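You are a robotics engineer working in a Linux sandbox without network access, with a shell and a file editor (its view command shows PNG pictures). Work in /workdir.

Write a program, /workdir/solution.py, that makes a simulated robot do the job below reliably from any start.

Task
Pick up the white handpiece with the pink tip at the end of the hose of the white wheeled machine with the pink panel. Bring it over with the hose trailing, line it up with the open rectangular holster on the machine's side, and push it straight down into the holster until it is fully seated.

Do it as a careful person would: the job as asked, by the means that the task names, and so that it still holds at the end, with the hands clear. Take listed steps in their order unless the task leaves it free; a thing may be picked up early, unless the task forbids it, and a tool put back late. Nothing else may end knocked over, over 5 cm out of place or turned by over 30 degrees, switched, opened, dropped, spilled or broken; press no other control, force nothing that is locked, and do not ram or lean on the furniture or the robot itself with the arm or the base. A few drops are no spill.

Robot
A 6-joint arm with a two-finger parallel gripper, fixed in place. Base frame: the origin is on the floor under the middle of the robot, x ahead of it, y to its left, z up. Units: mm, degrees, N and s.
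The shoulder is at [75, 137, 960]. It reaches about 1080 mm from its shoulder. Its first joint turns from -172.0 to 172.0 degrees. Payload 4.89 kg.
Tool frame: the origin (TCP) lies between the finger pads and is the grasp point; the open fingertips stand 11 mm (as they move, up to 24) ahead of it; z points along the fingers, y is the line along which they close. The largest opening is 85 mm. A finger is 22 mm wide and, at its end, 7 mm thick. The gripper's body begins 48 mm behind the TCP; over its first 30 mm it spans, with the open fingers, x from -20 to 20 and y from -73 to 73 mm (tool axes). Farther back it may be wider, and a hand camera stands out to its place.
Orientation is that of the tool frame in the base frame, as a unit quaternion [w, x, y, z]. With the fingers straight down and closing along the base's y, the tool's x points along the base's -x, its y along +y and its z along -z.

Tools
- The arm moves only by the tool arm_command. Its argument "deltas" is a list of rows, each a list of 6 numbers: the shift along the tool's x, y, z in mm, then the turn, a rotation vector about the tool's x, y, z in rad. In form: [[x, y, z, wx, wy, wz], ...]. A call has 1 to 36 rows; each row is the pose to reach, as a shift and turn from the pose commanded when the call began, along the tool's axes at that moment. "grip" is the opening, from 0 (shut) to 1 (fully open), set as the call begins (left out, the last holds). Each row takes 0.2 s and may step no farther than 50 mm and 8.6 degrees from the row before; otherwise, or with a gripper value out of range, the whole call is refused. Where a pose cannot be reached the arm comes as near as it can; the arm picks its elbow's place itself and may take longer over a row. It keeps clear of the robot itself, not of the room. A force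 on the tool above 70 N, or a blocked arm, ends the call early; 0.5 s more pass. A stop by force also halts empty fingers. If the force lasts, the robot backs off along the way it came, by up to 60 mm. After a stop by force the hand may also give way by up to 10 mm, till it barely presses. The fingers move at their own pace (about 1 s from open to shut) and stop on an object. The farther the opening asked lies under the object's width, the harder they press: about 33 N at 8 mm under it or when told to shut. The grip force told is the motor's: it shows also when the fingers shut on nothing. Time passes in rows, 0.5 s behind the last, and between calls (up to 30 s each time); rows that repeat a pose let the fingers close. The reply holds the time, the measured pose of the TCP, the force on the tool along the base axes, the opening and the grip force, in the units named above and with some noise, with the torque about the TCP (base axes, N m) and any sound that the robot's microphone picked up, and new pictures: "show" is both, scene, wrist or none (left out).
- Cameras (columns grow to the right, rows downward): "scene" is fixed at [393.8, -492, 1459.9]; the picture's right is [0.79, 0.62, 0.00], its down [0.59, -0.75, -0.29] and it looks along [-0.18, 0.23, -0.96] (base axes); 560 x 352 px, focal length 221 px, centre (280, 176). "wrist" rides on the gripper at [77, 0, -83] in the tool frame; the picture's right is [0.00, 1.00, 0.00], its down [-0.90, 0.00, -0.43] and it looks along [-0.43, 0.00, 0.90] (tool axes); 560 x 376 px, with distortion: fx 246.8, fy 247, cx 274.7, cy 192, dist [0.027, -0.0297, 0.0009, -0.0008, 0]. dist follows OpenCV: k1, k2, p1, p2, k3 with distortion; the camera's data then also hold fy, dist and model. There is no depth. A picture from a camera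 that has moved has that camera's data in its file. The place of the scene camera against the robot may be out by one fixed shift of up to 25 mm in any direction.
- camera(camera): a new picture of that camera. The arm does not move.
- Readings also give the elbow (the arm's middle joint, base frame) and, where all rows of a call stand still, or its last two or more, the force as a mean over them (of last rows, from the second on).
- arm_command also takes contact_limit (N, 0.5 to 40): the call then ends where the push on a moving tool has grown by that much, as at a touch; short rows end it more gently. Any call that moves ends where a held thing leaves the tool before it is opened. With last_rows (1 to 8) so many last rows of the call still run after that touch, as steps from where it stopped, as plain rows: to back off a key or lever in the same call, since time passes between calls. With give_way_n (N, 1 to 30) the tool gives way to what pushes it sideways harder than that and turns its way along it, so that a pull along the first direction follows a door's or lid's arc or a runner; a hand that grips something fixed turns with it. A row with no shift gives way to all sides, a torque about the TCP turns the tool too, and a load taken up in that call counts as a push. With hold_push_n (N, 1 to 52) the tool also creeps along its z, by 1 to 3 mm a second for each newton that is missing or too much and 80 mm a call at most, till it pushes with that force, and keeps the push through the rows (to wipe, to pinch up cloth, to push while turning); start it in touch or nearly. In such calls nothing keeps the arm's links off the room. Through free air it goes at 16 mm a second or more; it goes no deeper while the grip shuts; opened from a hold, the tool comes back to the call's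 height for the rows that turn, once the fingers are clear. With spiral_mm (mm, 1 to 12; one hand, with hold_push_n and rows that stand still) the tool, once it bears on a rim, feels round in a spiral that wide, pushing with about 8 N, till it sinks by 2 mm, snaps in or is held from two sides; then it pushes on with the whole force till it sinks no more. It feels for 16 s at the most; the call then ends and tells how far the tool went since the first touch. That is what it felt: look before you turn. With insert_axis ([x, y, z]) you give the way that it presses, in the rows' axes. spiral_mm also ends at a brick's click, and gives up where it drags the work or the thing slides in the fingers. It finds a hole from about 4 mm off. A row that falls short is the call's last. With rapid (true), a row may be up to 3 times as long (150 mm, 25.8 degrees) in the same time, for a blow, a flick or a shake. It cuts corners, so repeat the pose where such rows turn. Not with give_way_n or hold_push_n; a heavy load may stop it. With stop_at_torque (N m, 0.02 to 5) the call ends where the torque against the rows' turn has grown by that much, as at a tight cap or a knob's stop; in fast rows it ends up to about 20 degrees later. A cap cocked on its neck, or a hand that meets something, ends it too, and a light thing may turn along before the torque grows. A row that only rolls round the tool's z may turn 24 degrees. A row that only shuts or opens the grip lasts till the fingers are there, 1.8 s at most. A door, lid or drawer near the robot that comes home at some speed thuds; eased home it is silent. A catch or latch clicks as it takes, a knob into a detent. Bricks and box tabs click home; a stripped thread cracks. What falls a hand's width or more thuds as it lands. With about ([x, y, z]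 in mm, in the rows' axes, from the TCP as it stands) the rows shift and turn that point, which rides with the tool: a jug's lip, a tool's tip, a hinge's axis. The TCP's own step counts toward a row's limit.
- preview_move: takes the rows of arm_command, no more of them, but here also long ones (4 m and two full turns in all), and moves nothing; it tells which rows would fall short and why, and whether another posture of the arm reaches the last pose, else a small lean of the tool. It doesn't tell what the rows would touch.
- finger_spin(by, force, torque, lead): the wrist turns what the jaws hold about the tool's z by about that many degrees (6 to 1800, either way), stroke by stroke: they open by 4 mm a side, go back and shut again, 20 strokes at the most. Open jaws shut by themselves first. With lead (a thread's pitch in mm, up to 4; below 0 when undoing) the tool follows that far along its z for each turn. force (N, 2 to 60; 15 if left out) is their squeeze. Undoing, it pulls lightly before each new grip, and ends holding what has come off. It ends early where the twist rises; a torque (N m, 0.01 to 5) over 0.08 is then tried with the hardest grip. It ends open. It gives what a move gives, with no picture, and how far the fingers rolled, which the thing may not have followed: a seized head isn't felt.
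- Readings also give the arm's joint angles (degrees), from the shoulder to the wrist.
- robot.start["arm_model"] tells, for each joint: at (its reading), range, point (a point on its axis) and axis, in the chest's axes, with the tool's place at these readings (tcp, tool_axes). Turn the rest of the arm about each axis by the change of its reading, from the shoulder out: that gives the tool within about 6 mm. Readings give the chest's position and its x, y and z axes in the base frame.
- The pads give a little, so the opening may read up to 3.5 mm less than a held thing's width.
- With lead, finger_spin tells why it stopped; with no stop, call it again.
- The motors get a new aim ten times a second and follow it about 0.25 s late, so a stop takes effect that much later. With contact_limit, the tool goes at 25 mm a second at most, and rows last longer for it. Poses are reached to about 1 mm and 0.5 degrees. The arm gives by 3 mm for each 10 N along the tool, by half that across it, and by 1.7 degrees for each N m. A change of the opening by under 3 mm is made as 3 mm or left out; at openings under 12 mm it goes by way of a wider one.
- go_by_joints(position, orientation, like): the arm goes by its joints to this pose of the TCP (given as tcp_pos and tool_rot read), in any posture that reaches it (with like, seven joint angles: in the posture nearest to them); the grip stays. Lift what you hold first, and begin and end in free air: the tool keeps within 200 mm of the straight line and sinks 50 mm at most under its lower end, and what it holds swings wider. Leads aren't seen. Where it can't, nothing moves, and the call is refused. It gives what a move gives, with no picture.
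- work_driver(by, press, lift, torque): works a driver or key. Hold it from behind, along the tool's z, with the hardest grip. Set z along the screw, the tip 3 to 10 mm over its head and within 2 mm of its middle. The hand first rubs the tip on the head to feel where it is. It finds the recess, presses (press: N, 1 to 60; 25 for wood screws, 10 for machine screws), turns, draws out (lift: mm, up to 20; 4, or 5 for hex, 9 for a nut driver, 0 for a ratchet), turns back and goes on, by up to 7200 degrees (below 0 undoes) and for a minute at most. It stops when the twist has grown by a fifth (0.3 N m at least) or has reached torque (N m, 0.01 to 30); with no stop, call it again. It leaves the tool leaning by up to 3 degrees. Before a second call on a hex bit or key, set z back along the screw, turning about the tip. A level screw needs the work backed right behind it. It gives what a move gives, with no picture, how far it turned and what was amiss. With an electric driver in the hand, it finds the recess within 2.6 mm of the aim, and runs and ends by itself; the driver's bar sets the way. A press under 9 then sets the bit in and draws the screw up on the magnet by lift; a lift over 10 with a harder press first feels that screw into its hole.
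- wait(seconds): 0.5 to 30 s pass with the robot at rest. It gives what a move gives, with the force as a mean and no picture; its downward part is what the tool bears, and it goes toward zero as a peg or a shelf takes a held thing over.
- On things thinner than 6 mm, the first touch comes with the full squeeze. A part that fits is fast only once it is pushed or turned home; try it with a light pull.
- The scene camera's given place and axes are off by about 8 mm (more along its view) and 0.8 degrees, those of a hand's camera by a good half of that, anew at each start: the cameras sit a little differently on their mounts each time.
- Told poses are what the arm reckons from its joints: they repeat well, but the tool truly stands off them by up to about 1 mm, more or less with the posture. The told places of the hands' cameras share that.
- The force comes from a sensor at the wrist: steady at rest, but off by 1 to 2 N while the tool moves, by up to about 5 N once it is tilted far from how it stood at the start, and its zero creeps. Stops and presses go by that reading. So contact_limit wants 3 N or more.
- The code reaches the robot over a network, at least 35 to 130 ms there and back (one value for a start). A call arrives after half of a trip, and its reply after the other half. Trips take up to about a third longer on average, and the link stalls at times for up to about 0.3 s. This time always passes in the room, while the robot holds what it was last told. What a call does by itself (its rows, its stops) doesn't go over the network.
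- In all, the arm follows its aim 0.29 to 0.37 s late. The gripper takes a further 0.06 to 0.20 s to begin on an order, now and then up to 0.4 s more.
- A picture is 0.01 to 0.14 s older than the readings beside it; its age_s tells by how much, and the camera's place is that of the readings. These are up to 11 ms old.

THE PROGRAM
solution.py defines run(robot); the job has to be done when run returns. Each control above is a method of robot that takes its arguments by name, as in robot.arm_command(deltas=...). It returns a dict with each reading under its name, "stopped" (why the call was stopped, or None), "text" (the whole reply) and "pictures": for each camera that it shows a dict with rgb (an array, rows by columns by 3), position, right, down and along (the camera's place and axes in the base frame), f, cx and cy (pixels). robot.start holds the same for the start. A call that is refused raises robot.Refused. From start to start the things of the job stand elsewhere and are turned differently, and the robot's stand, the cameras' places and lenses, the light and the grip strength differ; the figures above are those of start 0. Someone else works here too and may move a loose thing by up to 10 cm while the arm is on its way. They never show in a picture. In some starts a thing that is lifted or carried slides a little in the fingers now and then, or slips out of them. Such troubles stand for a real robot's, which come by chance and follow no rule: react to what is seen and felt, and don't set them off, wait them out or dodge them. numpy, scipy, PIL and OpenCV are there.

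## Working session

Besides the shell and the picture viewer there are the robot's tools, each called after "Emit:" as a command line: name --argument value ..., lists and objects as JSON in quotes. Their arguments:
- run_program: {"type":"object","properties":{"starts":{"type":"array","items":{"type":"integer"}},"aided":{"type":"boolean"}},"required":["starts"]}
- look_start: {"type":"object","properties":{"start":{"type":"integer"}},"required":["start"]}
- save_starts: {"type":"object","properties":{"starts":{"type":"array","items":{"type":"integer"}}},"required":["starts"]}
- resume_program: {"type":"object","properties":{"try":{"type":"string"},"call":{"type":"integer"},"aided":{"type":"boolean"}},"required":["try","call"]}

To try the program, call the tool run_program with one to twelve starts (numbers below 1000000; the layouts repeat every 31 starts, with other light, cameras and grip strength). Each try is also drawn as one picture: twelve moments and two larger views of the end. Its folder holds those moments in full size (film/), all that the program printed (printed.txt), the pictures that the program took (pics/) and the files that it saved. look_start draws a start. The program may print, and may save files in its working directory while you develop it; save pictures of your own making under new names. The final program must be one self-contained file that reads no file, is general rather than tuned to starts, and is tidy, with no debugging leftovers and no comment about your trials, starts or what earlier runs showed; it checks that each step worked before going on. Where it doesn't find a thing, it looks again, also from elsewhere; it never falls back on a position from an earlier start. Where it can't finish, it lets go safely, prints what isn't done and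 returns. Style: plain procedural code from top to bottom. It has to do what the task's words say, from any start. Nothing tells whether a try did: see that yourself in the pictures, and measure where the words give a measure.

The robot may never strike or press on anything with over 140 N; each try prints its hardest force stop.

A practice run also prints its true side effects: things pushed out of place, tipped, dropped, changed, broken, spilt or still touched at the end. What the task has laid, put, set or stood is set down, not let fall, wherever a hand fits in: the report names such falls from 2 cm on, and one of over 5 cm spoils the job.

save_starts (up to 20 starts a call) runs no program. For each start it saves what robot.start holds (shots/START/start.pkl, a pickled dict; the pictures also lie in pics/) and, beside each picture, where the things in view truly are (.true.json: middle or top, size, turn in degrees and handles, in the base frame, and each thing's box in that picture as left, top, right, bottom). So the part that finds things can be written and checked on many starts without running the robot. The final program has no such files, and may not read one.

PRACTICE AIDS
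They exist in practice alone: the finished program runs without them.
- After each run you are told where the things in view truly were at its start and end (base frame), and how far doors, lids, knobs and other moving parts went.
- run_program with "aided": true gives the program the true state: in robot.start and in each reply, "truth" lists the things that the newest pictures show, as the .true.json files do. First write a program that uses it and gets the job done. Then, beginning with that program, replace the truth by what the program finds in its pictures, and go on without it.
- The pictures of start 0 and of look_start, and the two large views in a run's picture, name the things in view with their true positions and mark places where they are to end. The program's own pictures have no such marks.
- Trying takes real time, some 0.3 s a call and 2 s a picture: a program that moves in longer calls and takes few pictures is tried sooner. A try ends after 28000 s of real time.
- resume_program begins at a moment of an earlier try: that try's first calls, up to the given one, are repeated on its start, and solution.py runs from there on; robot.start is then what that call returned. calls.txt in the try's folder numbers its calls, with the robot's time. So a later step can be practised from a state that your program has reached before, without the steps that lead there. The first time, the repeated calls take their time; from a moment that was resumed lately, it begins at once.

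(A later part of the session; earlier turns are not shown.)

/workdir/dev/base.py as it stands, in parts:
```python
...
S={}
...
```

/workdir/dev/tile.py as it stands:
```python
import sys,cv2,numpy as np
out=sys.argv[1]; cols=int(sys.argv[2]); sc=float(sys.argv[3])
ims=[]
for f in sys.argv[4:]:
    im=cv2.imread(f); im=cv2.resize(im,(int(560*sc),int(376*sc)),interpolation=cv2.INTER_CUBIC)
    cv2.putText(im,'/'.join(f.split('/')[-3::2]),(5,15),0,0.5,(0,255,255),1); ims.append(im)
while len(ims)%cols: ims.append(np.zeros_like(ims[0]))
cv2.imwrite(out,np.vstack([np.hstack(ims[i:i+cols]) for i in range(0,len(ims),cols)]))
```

Emit:
run_program --starts '[31,32,33,35,36,41,42,44,46,49]' --aided true

```text
start 31: the program ran to its end; ended at 48 s after 21 calls; force stops 0; side effects: none; picture: runs/014_start31/film.png
truly, at the start (base frame, mm): light pulse handpiece middle [666.0, -407.0, 712.0], turned 67.0 degrees; handpiece holster top [674.0, -191.0, 779.0], turned -90.0 degrees; light pulse machine ready button middle [575.0, -41.0, 789.0], slid to -0.0 (shut 0.0, open 4.0); light pulse machine plus button middle [575.0, 69.0, 789.0], slid to -0.0 (shut 0.0, open 4.0); light pulse machine minus button middle [575.0, 109.0, 789.0], slid to -0.0 (shut 0.0, open 4.0); handpiece hose middle [715.0, -243.0, 672.0]
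truly, at the end (base frame, mm): light pulse handpiece middle [666.0, -407.0, 712.0], turned 67.0 degrees; handpiece holster top [674.0, -191.0, 779.0], turned -90.0 degrees; handpiece trigger button middle [681.0, -414.0, 717.0], slid to -0.0 (shut 0.0, open 4.0); handpiece hose middle [715.0, -243.0, 672.0]; rolling side table middle [722.0, -502.0, 363.0], turned -90.0 degrees
truly, parts that move: light pulse machine ready button slides from 0 (shut) to 4 (open) mm: -0 at the start, -0 to -0 on the way, -0 at the end; light pulse machine plus button slides from 0 (shut) to 4 (open) mm: -0 at the start, -0 to -0 on the way, -0 at the end; light pulse machine minus button slides from 0 (shut) to 4 (open) mm: -0 at the start, -0 to -0 on the way, -0 at the end; handpiece trigger button slides from 0 (shut) to 4 (open) mm: -0 at the start, -0 to -0 on the way, -0 at the end; stool seat turns from 0 (shut) to 360 (open) degrees: -0 at the start, -0 to -0 on the way, -0 at the end

start 32: the program ran to its end; ended at 47 s after 21 calls; force stops 0; side effects: none; picture: runs/014_start32/film.png
truly, at the start (base frame, mm): light pulse handpiece middle [665.0, -556.0, 712.0], turned 122.0 degrees; handpiece holster top [642.0, -258.0, 779.0], turned -96.0 degrees
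truly, at the end (base frame, mm): light pulse handpiece middle [665.0, -556.0, 712.0], turned 122.0 degrees; handpiece holster top [642.0, -258.0, 779.0], turned -96.0 degrees; handpiece trigger button middle [680.0, -547.0, 717.0], slid to -0.0 (shut 0.0, open 4.0); rolling side table middle [657.0, -573.0, 363.0], turned -96.0 degrees; handpiece hose middle [600.0, -297.0, 639.0]
truly, parts that move: light pulse machine ready button slides from 0 (shut) to 4 (open) mm: -0 at the start, -0 to -0 on the way, -0 at the end; handpiece trigger button slides from 0 (shut) to 4 (open) mm: -0 at the start, -0 to -0 on the way, -0 at the end; light pulse machine plus button slides from 0 (shut) to 4 (open) mm: -0 at the start, -0 to -0 on the way, -0 at the end; light pulse machine minus button slides from 0 (shut) to 4 (open) mm: -0 at the start, -0 to -0 on the way, -0 at the end

start 33: the program ran to its end; ended at 47 s after 21 calls; force stops 0; side effects: none; picture: runs/014_start33/film.png
truly, at the start (base frame, mm): light pulse handpiece middle [767.0, -410.0, 712.0], turned 2.0 degrees; handpiece holster top [673.0, -157.0, 779.0], turned -86.0 degrees; charging dock middle [-2984.0, -711.0, 894.0], turned 113.0 degrees
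truly, at the end (base frame, mm): light pulse handpiece middle [767.0, -410.0, 712.0], turned 2.0 degrees; handpiece holster top [673.0, -157.0, 779.0], turned -86.0 degrees; charging dock middle [-2984.0, -711.0, 894.0], turned 113.0 degrees; handpiece trigger button middle [768.0, -427.0, 717.0], slid to -0.0 (shut 0.0, open 4.0); handpiece hose middle [569.0, -348.0, 663.0]; rolling side table middle [744.0, -464.0, 363.0], turned -86.0 degrees
truly, parts that move: handpiece trigger button slides from 0 (shut) to 4 (open) mm: -0 at the start, -0 to -0 on the way, -0 at the end; light pulse machine ready button slides from 0 (shut) to 4 (open) mm: -0 at the start, -0 to -0 on the way, -0 at the end; light pulse machine plus button slides from 0 (shut) to 4 (open) mm: -0 at the start, -0 to -0 on the way, -0 at the end; light pulse machine minus button slides from 0 (shut) to 4 (open) mm: -0 at the start, -0 to -0 on the way, -0 at the end

start 35: the program ran to its end; ended at 47 s after 21 calls; force stops 0; side effects: none; picture: runs/014_start35/film.png
truly, at the start (base frame, mm): light pulse handpiece middle [694.0, -458.0, 712.0], turned -11.0 degrees; handpiece holster top [693.0, -192.0, 779.0], turned -84.0 degrees; charging dock middle [-2913.0, -828.0, 894.0], turned -104.0 degrees; light pulse machine plus button middle [568.0, 56.0, 789.0], slid to -0.0 (shut 0.0, open 4.0); light pulse machine minus button middle [564.0, 96.0, 789.0], slid to -0.0 (shut 0.0, open 4.0); handpiece hose middle [542.0, -364.0, 622.0]
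truly, at the end (base frame, mm): light pulse handpiece middle [694.0, -458.0, 712.0], turned -11.0 degrees; charging dock middle [-2913.0, -828.0, 894.0], turned -104.0 degrees; handpiece trigger button middle [691.0, -475.0, 717.0], slid to -0.0 (shut 0.0, open 4.0); handpiece hose middle [542.0, -364.0, 622.0]; rolling side table middle [772.0, -497.0, 363.0], turned -84.0 degrees
truly, parts that move: light pulse machine plus button slides from 0 (shut) to 4 (open) mm: -0 at the start, -0 to -0 on the way, -0 at the end; light pulse machine minus button slides from 0 (shut) to 4 (open) mm: -0 at the start, -0 to -0 on the way, -0 at the end; handpiece trigger button slides from 0 (shut) to 4 (open) mm: -0 at the start, -0 to -0 on the way, -0 at the end; light pulse machine ready button slides from 0 (shut) to 4 (open) mm: -0 at the start, -0 to -0 on the way, -0 at the end

start 36: the program ran to its end; ended at 46 s after 21 calls; force stops 0; side effects: none; picture: runs/014_start36/film.png
truly, at the start (base frame, mm): light pulse handpiece middle [678.0, -337.0, 712.0], turned -99.0 degrees; handpiece holster top [672.0, -201.0, 779.0], turned -93.0 degrees; light pulse machine ready button middle [579.0, -48.0, 789.0], slid to -0.0 (shut 0.0, open 4.0); light pulse machine plus button middle [584.0, 62.0, 789.0], slid to -0.0 (shut 0.0, open 4.0); light pulse machine minus button middle [586.0, 102.0, 789.0], slid to -0.0 (shut 0.0, open 4.0)
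truly, at the end (base frame, mm): light pulse handpiece middle [678.0, -337.0, 712.0], turned -99.0 degrees; handpiece holster top [672.0, -201.0, 779.0], turned -93.0 degrees; handpiece trigger button middle [661.0, -334.0, 717.0], slid to -0.0 (shut 0.0, open 4.0); rolling side table middle [706.0, -514.0, 363.0], turned -93.0 degrees; handpiece hose middle [487.0, -174.0, 582.0]
truly, parts that move: light pulse machine ready button slides from 0 (shut) to 4 (open) mm: -0 at the start, -0 to -0 on the way, -0 at the end; light pulse machine plus button slides from 0 (shut) to 4 (open) mm: -0 at the start, -0 to -0 on the way, -0 at the end; light pulse machine minus button slides from 0 (shut) to 4 (open) mm: -0 at the start, -0 to -0 on the way, -0 at the end; handpiece trigger button slides from 0 (shut) to 4 (open) mm: -0 at the start, -0 to -0 on the way, -0 at the end

start 41: the program ran to its end; ended at 47 s after 21 calls; force stops 0; side effects: none; picture: runs/014_start41/film.png
truly, at the start (base frame, mm): light pulse handpiece middle [625.0, -591.0, 712.0], turned -92.0 degrees; handpiece holster top [656.0, -333.0, 779.0], turned -97.0 degrees
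truly, at the end (base frame, mm): light pulse handpiece middle [625.0, -591.0, 712.0], turned -92.0 degrees; handpiece holster top [656.0, -333.0, 779.0], turned -97.0 degrees; handpiece trigger button middle [608.0, -590.0, 717.0], slid to -0.0 (shut 0.0, open 4.0); rolling side table middle [668.0, -648.0, 363.0], turned -97.0 degrees; handpiece hose middle [462.0, -379.0, 589.0]
truly, parts that move: light pulse machine ready button slides from 0 (shut) to 4 (open) mm: -0 at the start, -0 to -0 on the way, -0 at the end; light pulse machine plus button slides from 0 (shut) to 4 (open) mm: -0 at the start, -0 to -0 on the way, -0 at the end; light pulse machine minus button slides from 0 (shut) to 4 (open) mm: -0 at the start, -0 to -0 on the way, -0 at the end; handpiece trigger button slides from 0 (shut) to 4 (open) mm: -0 at the start, -0 to -0 on the way, -0 at the end

start 42: the program ran to its end; ended at 45 s after 21 calls; force stops 0; side effects: none; picture: runs/014_start42/film.png
truly, at the start (base frame, mm): light pulse handpiece middle [651.0, -546.0, 712.0], turned -142.0 degrees; handpiece holster top [692.0, -308.0, 779.0], turned -97.0 degrees; charging dock middle [-2919.0, -247.0, 894.0], turned 78.0 degrees
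truly, at the end (base frame, mm): light pulse handpiece middle [651.0, -546.0, 712.0], turned -142.0 degrees; handpiece holster top [692.0, -308.0, 779.0], turned -97.0 degrees; charging dock middle [-2919.0, -247.0, 894.0], turned 78.0 degrees; handpiece trigger button middle [640.0, -533.0, 717.0], slid to -0.0 (shut 0.0, open 4.0); rolling side table middle [704.0, -623.0, 363.0], turned -97.0 degrees; handpiece hose middle [515.0, -271.0, 587.0]
truly, parts that move: light pulse machine ready button slides from 0 (shut) to 4 (open) mm: -0 at the start, -0 to -0 on the way, -0 at the end; light pulse machine plus button slides from 0 (shut) to 4 (open) mm: -0 at the start, -0 to -0 on the way, -0 at the end; handpiece trigger button slides from 0 (shut) to 4 (open) mm: -0 at the start, -0 to -0 on the way, -0 at the end; light pulse machine minus button slides from 0 (shut) to 4 (open) mm: -0 at the start, -0 to -0 on the way, -0 at the end

start 44: the program ran to its end; ended at 48 s after 21 calls; force stops 0; side effects: none; picture: runs/014_start44/film.png
truly, at the start (base frame, mm): light pulse handpiece middle [767.0, -475.0, 712.0], turned -45.0 degrees; handpiece holster top [666.0, -240.0, 779.0], turned -91.0 degrees; light pulse machine minus button middle [570.0, 61.0, 789.0], slid to -0.0 (shut 0.0, open 4.0); light pulse machine plus button middle [569.0, 21.0, 789.0], slid to -0.0 (shut 0.0, open 4.0); light pulse machine ready button middle [568.0, -89.0, 789.0], slid to -0.0 (shut 0.0, open 4.0)
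truly, at the end (base frame, mm): light pulse handpiece middle [767.0, -475.0, 712.0], turned -45.0 degrees; handpiece holster top [666.0, -240.0, 779.0], turned -91.0 degrees; handpiece trigger button middle [755.0, -487.0, 717.0], slid to -0.0 (shut 0.0, open 4.0); rolling side table middle [710.0, -551.0, 363.0], turned -91.0 degrees; handpiece hose middle [515.0, -366.0, 634.0]
truly, parts that move: light pulse machine minus button slides from 0 (shut) to 4 (open) mm: -0 at the start, -0 to -0 on the way, -0 at the end; light pulse machine plus button slides from 0 (shut) to 4 (open) mm: -0 at the start, -0 to -0 on the way, -0 at the end; light pulse machine ready button slides from 0 (shut) to 4 (open) mm: -0 at the start, -0 to -0 on the way, -0 at the end; handpiece trigger button slides from 0 (shut) to 4 (open) mm: -0 at the start, -0 to -0 on the way, -0 at the end

start 46: the program ran to its end; ended at 48 s after 21 calls; force stops 0; side effects: none; picture: runs/014_start46/film.png
truly, at the start (base frame, mm): light pulse handpiece middle [754.0, -317.0, 712.0], turned 176.0 degrees; handpiece holster top [689.0, -132.0, 779.0], turned -87.0 degrees; light pulse machine minus button middle [576.0, 162.0, 789.0], slid to -0.0 (shut 0.0, open 4.0); light pulse machine plus button middle [577.0, 122.0, 789.0], slid to -0.0 (shut 0.0, open 4.0); light pulse machine ready button middle [582.0, 12.0, 789.0], slid to -0.0 (shut 0.0, open 4.0)
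truly, at the end (base frame, mm): light pulse handpiece middle [754.0, -317.0, 712.0], turned 176.0 degrees; handpiece holster top [689.0, -132.0, 779.0], turned -87.0 degrees; handpiece trigger button middle [755.0, -301.0, 717.0], slid to -0.0 (shut 0.0, open 4.0); rolling side table middle [752.0, -441.0, 363.0], turned -87.0 degrees; handpiece hose middle [581.0, -90.0, 600.0]
truly, parts that move: light pulse machine minus button slides from 0 (shut) to 4 (open) mm: -0 at the start, -0 to -0 on the way, -0 at the end; light pulse machine plus button slides from 0 (shut) to 4 (open) mm: -0 at the start, -0 to -0 on the way, -0 at the end; light pulse machine ready button slides from 0 (shut) to 4 (open) mm: -0 at the start, -0 to -0 on the way, -0 at the end; handpiece trigger button slides from 0 (shut) to 4 (open) mm: -0 at the start, -0 to -0 on the way, -0 at the end

start 49: the program ran to its end; ended at 45 s after 19 calls; force stops 0; side effects: none; picture: runs/014_start49/film.png
truly, at the start (base frame, mm): light pulse handpiece middle [741.0, -521.0, 712.0], turned 139.0 degrees; handpiece holster top [649.0, -252.0, 779.0], turned -94.0 degrees; charging dock middle [-3007.0, -311.0, 894.0], turned -83.0 degrees
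truly, at the end (base frame, mm): light pulse handpiece middle [741.0, -521.0, 712.0], turned 139.0 degrees; charging dock middle [-3007.0, -311.0, 894.0], turned -83.0 degrees; handpiece trigger button middle [752.0, -509.0, 717.0], slid to -0.0 (shut 0.0, open 4.0); rolling side table middle [677.0, -565.0, 363.0], turned -94.0 degrees; handpiece hose middle [620.0, -267.0, 622.0]
truly, parts that move: light pulse machine ready button slides from 0 (shut) to 4 (open) mm: -0 at the start, -0 to -0 on the way, -0 at the end; handpiece trigger button slides from 0 (shut) to 4 (open) mm: -0 at the start, -0 to -0 on the way, -0 at the end; light pulse machine plus button slides from 0 (shut) to 4 (open) mm: -0 at the start, -0 to -0 on the way, -0 at the end; light pulse machine minus button slides from 0 (shut) to 4 (open) mm: -0 at the start, -0 to -0 on the way, -0 at the end
```

```bash
cd /workdir; python3 dev/tile.py dev/a.png 4 0.75 $(ls runs/014_start31/pics/*wrist.png | sed -n 2,13p) $(ls runs/014_start42/pics/*wrist.png | sed -n 2,9p)
```

```text
(no output)
```

View /workdir/dev/a.png

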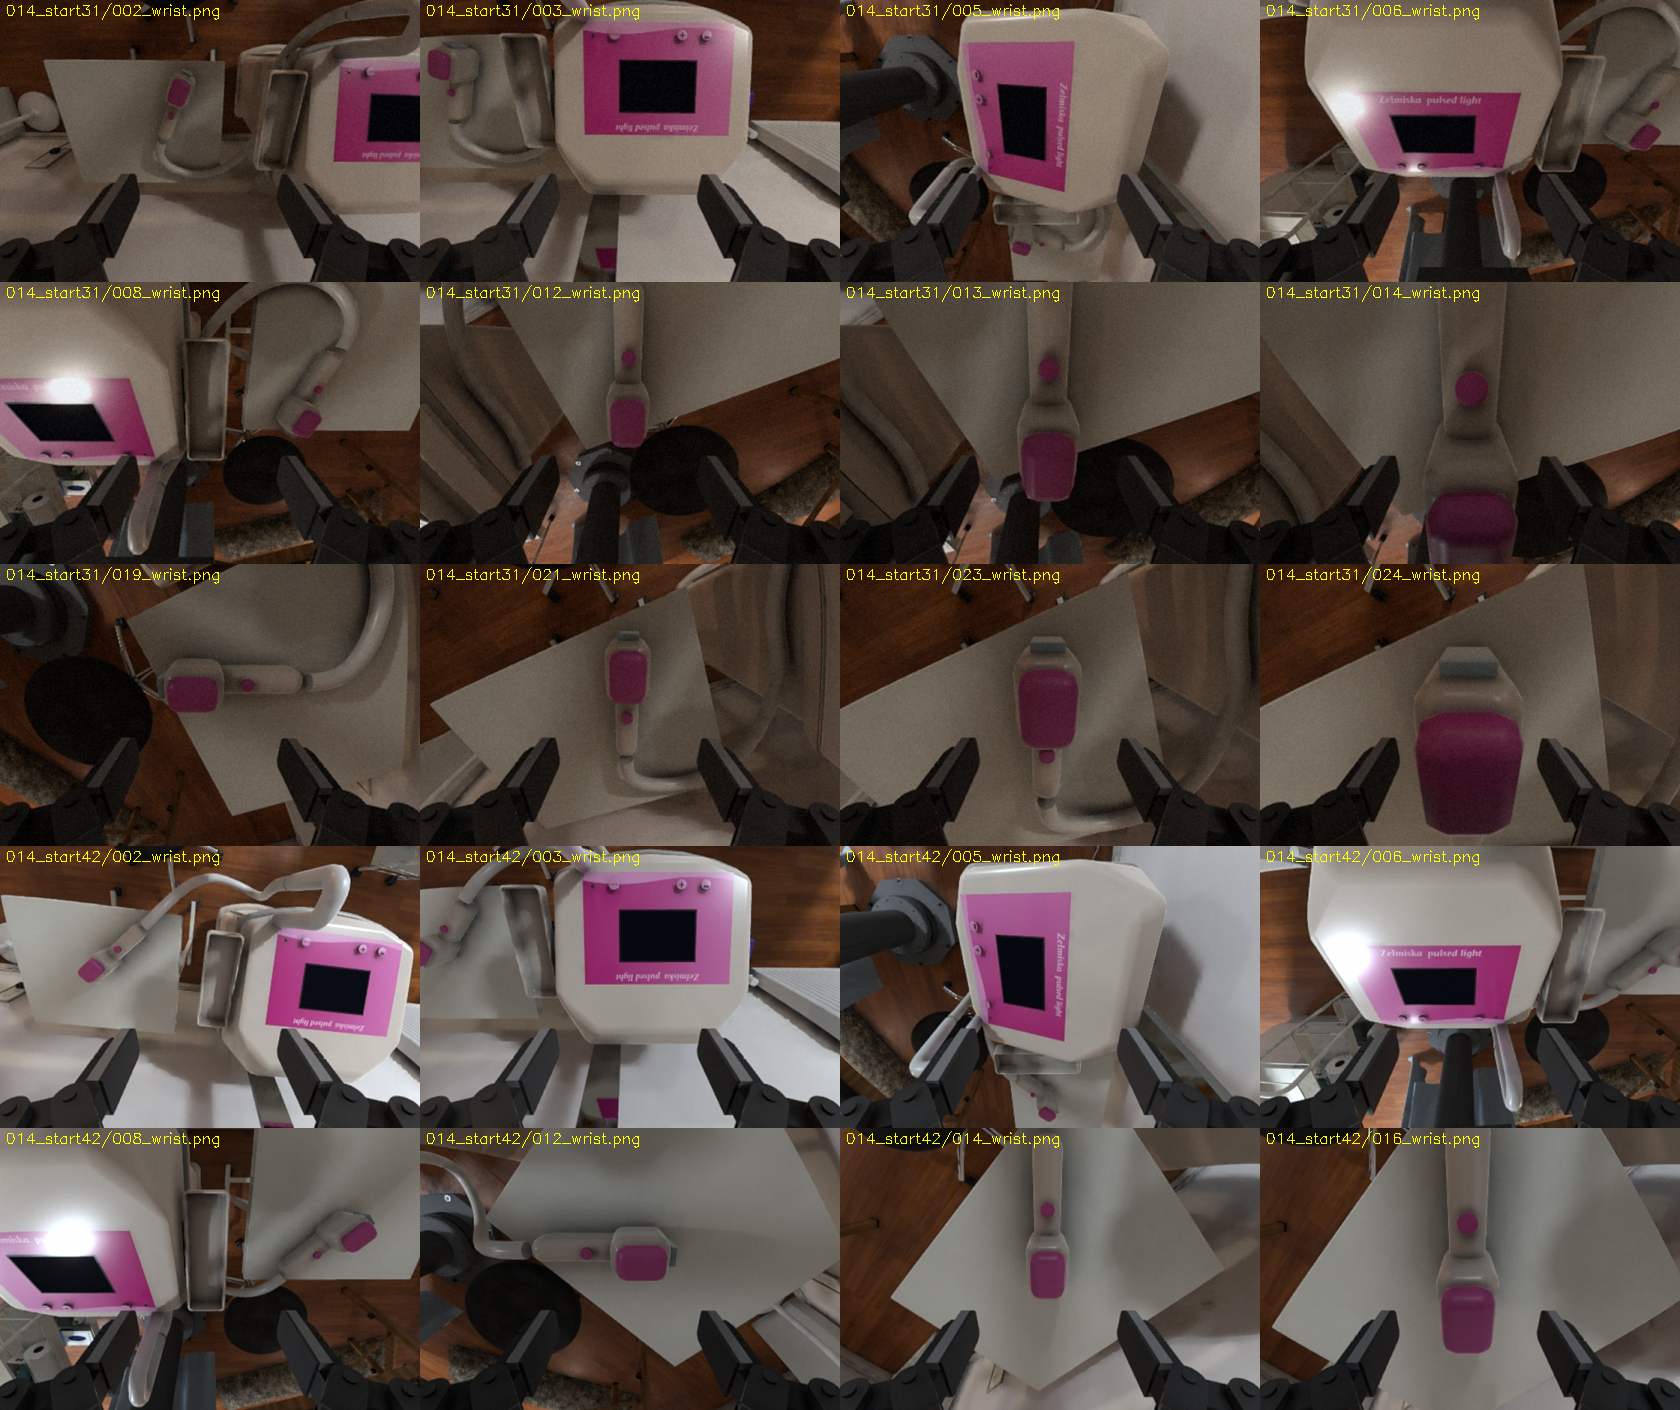

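```bash
cd /workdir; python3 - <<'EOF'
import cv2,numpy as np
def crop(f,x0,y0,w,h,s,g=1.3):
    im=cv2.imread(f)[y0:y0+h,x0:x0+w]; return np.clip(cv2.resize(im,None,fx=s,fy=s,interpolation=cv2.INTER_CUBIC)*g,0,255).astype(np.uint8)
a=crop('runs/014_start42/pics/003_wrist.png',200,20,240,180,3.5)
b=crop('runs/014_start42/pics/008_wrist.png',0,100,240,180,3.5)
c=crop('runs/014_start42/pics/012_wrist.png',130,70,240,180,3.5)
d=crop('runs/014_start31/pics/003_wrist.png',200,20,240,180,3.5)
cv2.imwrite('dev/a.png',np.vstack([np.hstack([a,b]),np.hstack([c,d])]))
EOF
```

```text
(no output)
```

View /workdir/dev/a.png

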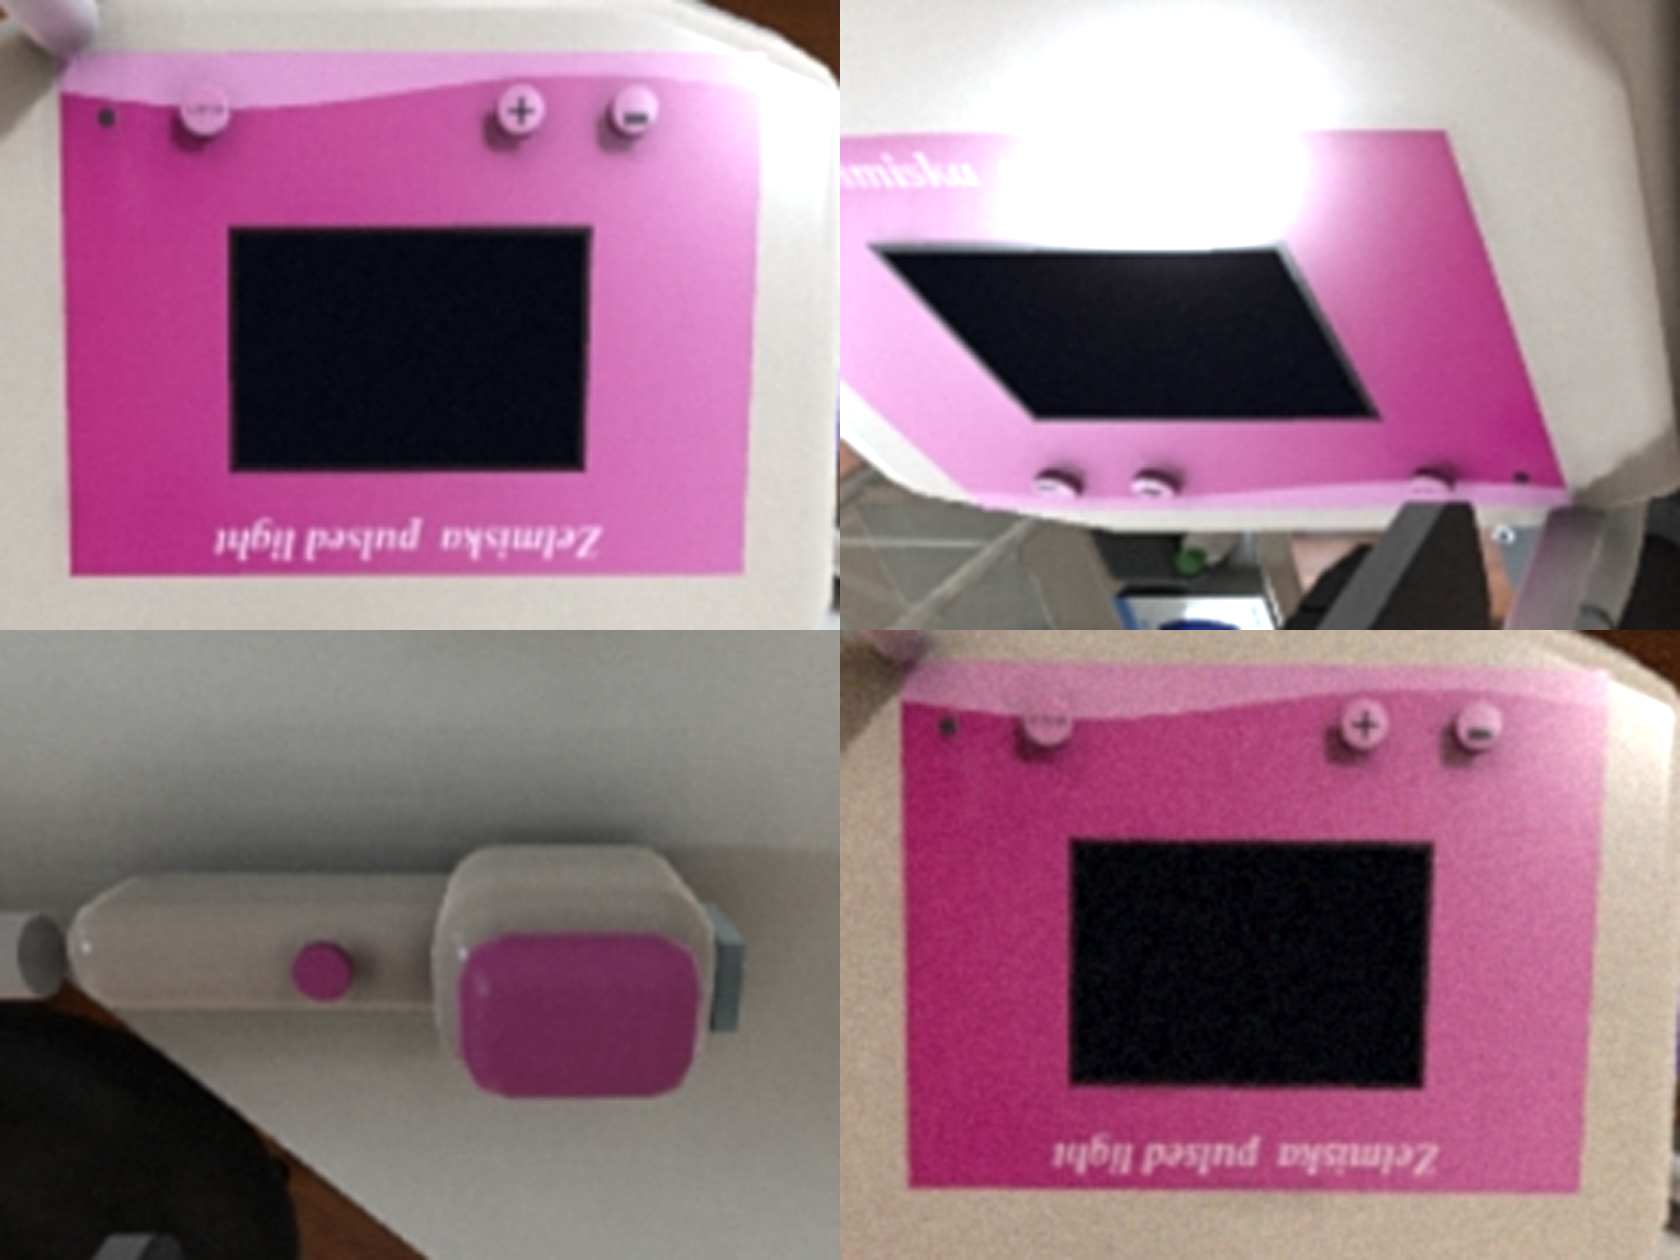

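```bash
cd /workdir; cat > dev/v1.py <<'EOF'
import numpy as np, cv2, pickle, glob
from scipy.optimize import least_squares
from scipy.spatial.transform import Rotation as Rot
def rz(d): return Rot.from_euler('z',d,degrees=True).as_matrix()
def make_view(pic):
    rgb=cv2.GaussianBlur(pic['rgb'].astype(np.float32),(0,0),0.8)
    pink=rgb@np.float32([0.35,-1,0.65])
    return dict(rgb=pic['rgb'],pink=pink,tint=pink/(rgb.mean(2)+15),grey=rgb.mean(2),pos=np.array(pic['position'],float),
        axes=Rot.from_matrix(np.array([pic['right'],pic['down'],pic['along']],float).T).as_matrix(),
        K=np.array([[pic['f'],0,pic['cx']],[0,pic.get('fy',pic['f']),pic['cy']],[0,0,1.]]),dist=np.array(pic.get('dist',np.zeros(5)),float))
def cam(v,m):
    return v['pos']+v['axes']@m[:3], v['axes']@Rot.from_rotvec(np.radians(m[3:])).as_matrix()
def ideal(v,m,P):
    p,A=cam(v,m); q=(P-p)@A
    return q[...,:2]/np.maximum(q[...,2:],5)
def to_px(v,xy):
    x,y=xy[...,0],xy[...,1]; k1,k2,p1,p2,k3=v['dist']
    r2=np.minimum(x*x+y*y,2.5); g=1+r2*(k1+r2*(k2+r2*k3))
    xd=x*g+2*p1*x*y+p2*(r2+2*x*x); yd=y*g+p1*(r2+2*y*y)+2*p2*x*y
    return np.stack([xd,yd],-1)*np.diag(v['K'])[:2]+v['K'][:2,2]
def from_px(v,uv):
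    return cv2.undistortPointsIter(np.float64(uv).reshape(-1,1,2),v['K'],v['dist'],None,None,(3,20,1e-9)).reshape(-1,2)
def on_plane(v,m,uv,o,n):
    p,A=cam(v,m); xy=from_px(v,uv); d=np.c_[xy,np.ones(len(xy))]@A.T
    return p+d*(((o-p)@n)/(d@n))[:,None]
def hull(xy):
    a=xy[cv2.convexHull(np.float32(xy),returnPoints=False).ravel()]
    e=np.roll(a,-1,0)-a; L=np.linalg.norm(e,axis=1)+1e-12
    n=np.c_[e[:,1],-e[:,0]]/L[:,None]
    return a,e,L,n
def outside(xy,pts):
    a,e,L,n=hull(xy)
    return (pts@n.T-(a*n).sum(1)).max(1)
def edges(v,xy,key,sign,reach,least,gap=3):
    f=v['K'][0,0]; a,e,L,n=hull(xy); c=np.r_[0,np.cumsum(L)]
    s=np.arange(0,c[-1],max(gap/f,c[-1]/200)); i=np.searchsorted(c,s,'right')-1
    p=a[i]+e[i]*((s-c[i])/L[i])[:,None]; n=n[i]
    t=np.arange(-reach-1.5,reach+1.6,.5)
    uv=np.float32(to_px(v,p[:,None]+n[:,None]*t[:,None]/f))
    pr=cv2.remap(v[key],uv[...,0],uv[...,1],cv2.INTER_LINEAR,borderMode=cv2.BORDER_CONSTANT,borderValue=float('nan'))
    g=sign*(pr[:,:-4]-pr[:,4:]); t=t[2:-2]
    ok=np.isfinite(g).all(1); g=np.nan_to_num(g)
    k=g[:,1:-1].argmax(1)+1; j=np.arange(len(k))
    l,mid,r=g[j,k-1],g[j,k],g[j,k+1]
    good=ok&(mid>least)&(mid>=l)&(mid>=r)
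    off=t[k]+.25*(r-l)/np.maximum(2*mid-l-r,1e-6)
    return (p+n*off[:,None]/f)[good], ok.sum()
def thing(r,name):
    t=r.get('truth')
    if isinstance(t,dict): t=t.get('things',t)
    for x in t or []:
        if x['name']==name: return x
def draw(v,xy,pts=None,im=None,s=3,col=(0,255,0)):
    if im is None: im=cv2.resize(v['rgb'][:,:,::-1],None,fx=s,fy=s,interpolation=cv2.INTER_CUBIC)
    a,e,L,n=hull(xy); p=np.concatenate([a[i]+e[i]*np.linspace(0,1,8)[:,None] for i in range(len(a))])
    cv2.polylines(im,[np.int32(((to_px(v,p)+.5)*s-.5)*16)],True,col,1,cv2.LINE_AA,4)
    if pts is not None:
        for q in to_px(v,pts): cv2.circle(im,tuple(np.int32((q+.5)*s)),1,(0,255,255),-1)
    return im
EOF
python3 - <<'EOF'
import sys; sys.path.insert(0,'dev')
from v1 import *
L=pickle.load(open('runs/014_start42/log.pkl','rb'))
print([ (i,list(r.get('pictures',{}))) for i,r in enumerate(L)])
r=L[3]; v=make_view(r['pictures']['wrist']); h=thing(r,'handpiece holster'); print(h); print(thing(r,'light pulse machine plus button'))
t=np.array(h['top']); b=h['yaw']+90
uv=np.array([[62,52],[762,52],[742,574],[71,575],[229,227],[594,227],[585,471],[230,471]])/3.5+[200,20]
P=on_plane(v,np.zeros(6),uv,t+rz(b)@[-99,0,5],rz(b)@[-.35,0,.94])
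print(np.round((P-t)@rz(b),1))
print(r['pictures']['wrist']['right'],r['pictures']['wrist']['position'],r['tool_rot'])
EOF
```

```text
[(0, ['scene', 'wrist']), (1, []), (2, ['wrist']), (3, ['wrist']), (4, ['wrist']), (5, ['wrist']), (6, ['wrist']), (7, []), (8, []), (9, ['wrist']), (10, []), (11, ['wrist']), (12, ['wrist']), (13, ['wrist']), (14, []), (15, []), (16, ['wrist']), (17, []), (18, ['wrist']), (19, ['wrist']), (20, ['wrist']), (21, [])]
{'name': 'handpiece holster', 'top': [692.0, -308.0, 779.0], 'size': [58.0, 192.0], 'yaw': -97.0}
{'name': 'light pulse machine plus button', 'centre': [623.0, -39.0, 789.0], 'handles': [[622.0, -39.0, 792.0]], 'moves': 'slides', 'axis': [0.34, -0.04, -0.94], 'now': -0.0, 'shut_open': [0.0, 4.0]}
[[-118.8   97.    -2.4]
 [-120.1  349.6   -2.8]
 [  56.8  351.8   63. ]
 [  57.6   96.4   63.3]
 [ -62.2  156.9   18.7]
 [ -62.4  290.8   18.6]
 [  20.6  290.8   49.5]
 [  20.7  157.    49.6]]
[1.197e-01 9.928e-01 7.000e-04] [ 636.7 -131.5 1143.8] [0.002, 0.06, 0.998, 0.001]
```

```bash
cd /workdir; cat > dev/ba1.py <<'EOF'
import sys; sys.path.insert(0,'dev')
from v1 import *
from scipy.sparse import lil_matrix
def geom(g):
    x0,x1,y0,y1,sx0,sx1,sy0,sy1,z0,sl,th=g
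    n=np.array([-sl,0,1])/np.hypot(sl,1)
    q=lambda a,b,c,d: np.array([[x,y,z0+sl*x] for x in (a,b) for y in (c,d)])
    s=q(sx0,sx1,sy0,sy1)
    return q(x0,x1,y0,y1),np.r_[s,s+n*th]
g=np.array([-119,57,97,351,-62,20.6,157,291,41.8,.372,1.])
D=[]
for f in sorted(glob.glob('runs/014_*/log.pkl')):
    L=pickle.load(open(f,'rb'))
    h=thing(L[3],'handpiece holster') or thing(L[2],'handpiece holster')
    B=np.array([thing(L[3],'light pulse machine %s button'%k)['centre'] for k in ('ready','plus','minus')])
    D.append(dict(f=f,views=[make_view(L[i]['pictures']['wrist']) for i in (2,3,4,5,6)],t=np.array(h['top']),b=h['yaw']+90,B=B,x=np.zeros(9)))
BT=np.array([[-99.4,149.6],[-99.4,259.6],[-99.4,299.6]])
def world(d,x,P): return d['t']+[x[6],x[7],0]+P@rz(d['b']+x[8]).T
def res_one(d,x,g):
    parts=geom(g); out=[]
    for v,obs in zip(d['views'],d['obs']):
        for P,pts in zip(parts,obs):
            if len(pts): 
                e=outside(ideal(v,x[:6],world(d,x,P)),pts)*247
                out.append(np.sign(e)*np.sqrt(np.log1p((e/.5)**2))*.5)
    out.append(x/[2.5,2.5,2.5,.3,.3,.3,.5,.5,.35]*.7)
    out.append((world(d,x,np.c_[BT,np.zeros(3)])-d['B'])[:,:2].ravel()/.5*.7)
    return np.concatenate(out)
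def measure(d,g,reach):
    parts=geom(g); x=d['x']
    d['obs']=[[edges(v,ideal(v,x[:6],world(d,x,P)),'pink',s,reach,8)[0] for P,s in zip(parts,(1,-1))] for v in d['views']]
for reach in (9,5,3):
    for d in D:
        measure(d,g,reach); d['x']=least_squares(lambda x:res_one(d,x,g),d['x']).x
for it in range(2):
    for d in D: measure(d,g,2.5)
    def res(z): return np.concatenate([res_one(d,z[11+9*i:20+9*i],z[:11]) for i,d in enumerate(D)])
    z=np.r_[g,np.concatenate([d['x'] for d in D])]
    ns=[len(res_one(d,d['x'],g)) for d in D]; S=lil_matrix((sum(ns),len(z))); k=0
    for i,n in enumerate(ns): S[k:k+n,:11]=1; S[k:k+n,11+9*i:20+9*i]=1; k+=n
    from scipy.optimize._numdiff import approx_derivative, group_columns
    gr=group_columns(S)
    r=least_squares(res,z,jac=lambda z:approx_derivative(res,z,method='2-point',abs_step=1e-4,sparsity=(S,gr)).toarray(),x_scale='jac',max_nfev=25); z=r.x; g=z[:11]
    for i,d in enumerate(D): d['x']=z[11+9*i:20+9*i]
    print(np.round(g,3),np.sqrt(np.mean(r.fun**2)))
for d in D: print(d['f'],np.round(d['x'],2),[[len(o) for o in ob] for ob in d['obs']])
print(np.round(np.mean([d['x'] for d in D],0),2))
pickle.dump({d['f']:d['x'] for d in D},open('dev/mounts.pkl','wb'))
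d=D[0]; ims=[]
for v,obs in zip(d['views'][1:],d['obs'][1:]):
    im=None
    for P,pts in zip(geom(g),obs): im=draw(v,ideal(v,d['x'][:6],world(d,d['x'],P)),pts,im,s=2)
    for zz in (0,28): im=draw(v,ideal(v,d['x'][:6],world(d,d['x'],np.array([[a,b,zz] for a in (-96,96) for b in (-29,29)]))),None,im,s=2,col=(255,255,0))
    ims.append(im)
cv2.imwrite('dev/a.png',np.vstack([np.hstack(ims[:2]),np.hstack(ims[2:])]))
EOF
time python3 dev/ba1.py
```

```text
[-119.093   54.059   97.701  347.11   -63.254   18.304  157.217  287.384
   46.687    0.371    0.675] 0.20750099865911834
[-119.064   54.049   97.697  347.066  -63.204   18.309  157.314  287.33
   46.837    0.371    0.684] 0.21311360500718965
runs/014_start31/log.pkl [-0.36  3.22  2.68 -0.42  0.05 -0.14 -0.53  0.09 -0.27] [[111, 72], [196, 116], [200, 105], [167, 105], [117, 98]]
runs/014_start32/log.pkl [-3.88  2.55 -2.96 -0.12 -0.11  0.06 -1.3  -0.34  0.02] [[132, 105], [197, 114], [200, 103], [173, 103], [128, 91]]
runs/014_start33/log.pkl [ 3.97  1.97 -3.99 -0.52 -0.2   0.54 -0.58 -0.64  0.08] [[101, 57], [198, 113], [199, 102], [166, 102], [122, 92]]
runs/014_start35/log.pkl [ 3.49  0.88 -3.57  0.17  0.08  0.47 -0.27 -0.53 -0.38] [[103, 78], [196, 113], [200, 103], [173, 103], [123, 95]]
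runs/014_start36/log.pkl [ 3.9   2.69  2.48 -0.28  0.33  0.07  0.38 -0.29  0.28] [[122, 79], [197, 116], [199, 105], [165, 105], [115, 96]]
runs/014_start41/log.pkl [ 1.71 -0.49  1.63  0.08  0.35  0.28 -1.   -0.79  0.46] [[198, 103], [196, 115], [199, 104], [171, 104], [123, 96]]
runs/014_start42/log.pkl [ 0.12 -0.19  2.23  0.38 -0.08 -0.09 -0.56 -1.02  0.29] [[197, 99], [198, 115], [200, 104], [172, 104], [126, 95]]
runs/014_start44/log.pkl [-0.81  2.96  1.58  0.2   0.62  0.13 -0.64  0.46  0.22] [[141, 105], [197, 115], [200, 105], [169, 105], [120, 98]]
runs/014_start46/log.pkl [ 0.77 -2.17 -1.6  -0.19 -0.01  0.02 -0.44 -1.18 -0.37] [[91, 47], [198, 114], [200, 103], [170, 103], [127, 94]]
runs/014_start49/log.pkl [ 0.64 -4.25  1.92 -0.3   0.33 -0.16 -0.67 -0.11  0.36] [[142, 106], [196, 116], [200, 104], [169, 103], [121, 94]]
[ 0.95  0.72  0.04 -0.1   0.14  0.12 -0.56 -0.44  0.07]
real	0m18.020s
user	0m29.332s
sys	0m0.356s
```

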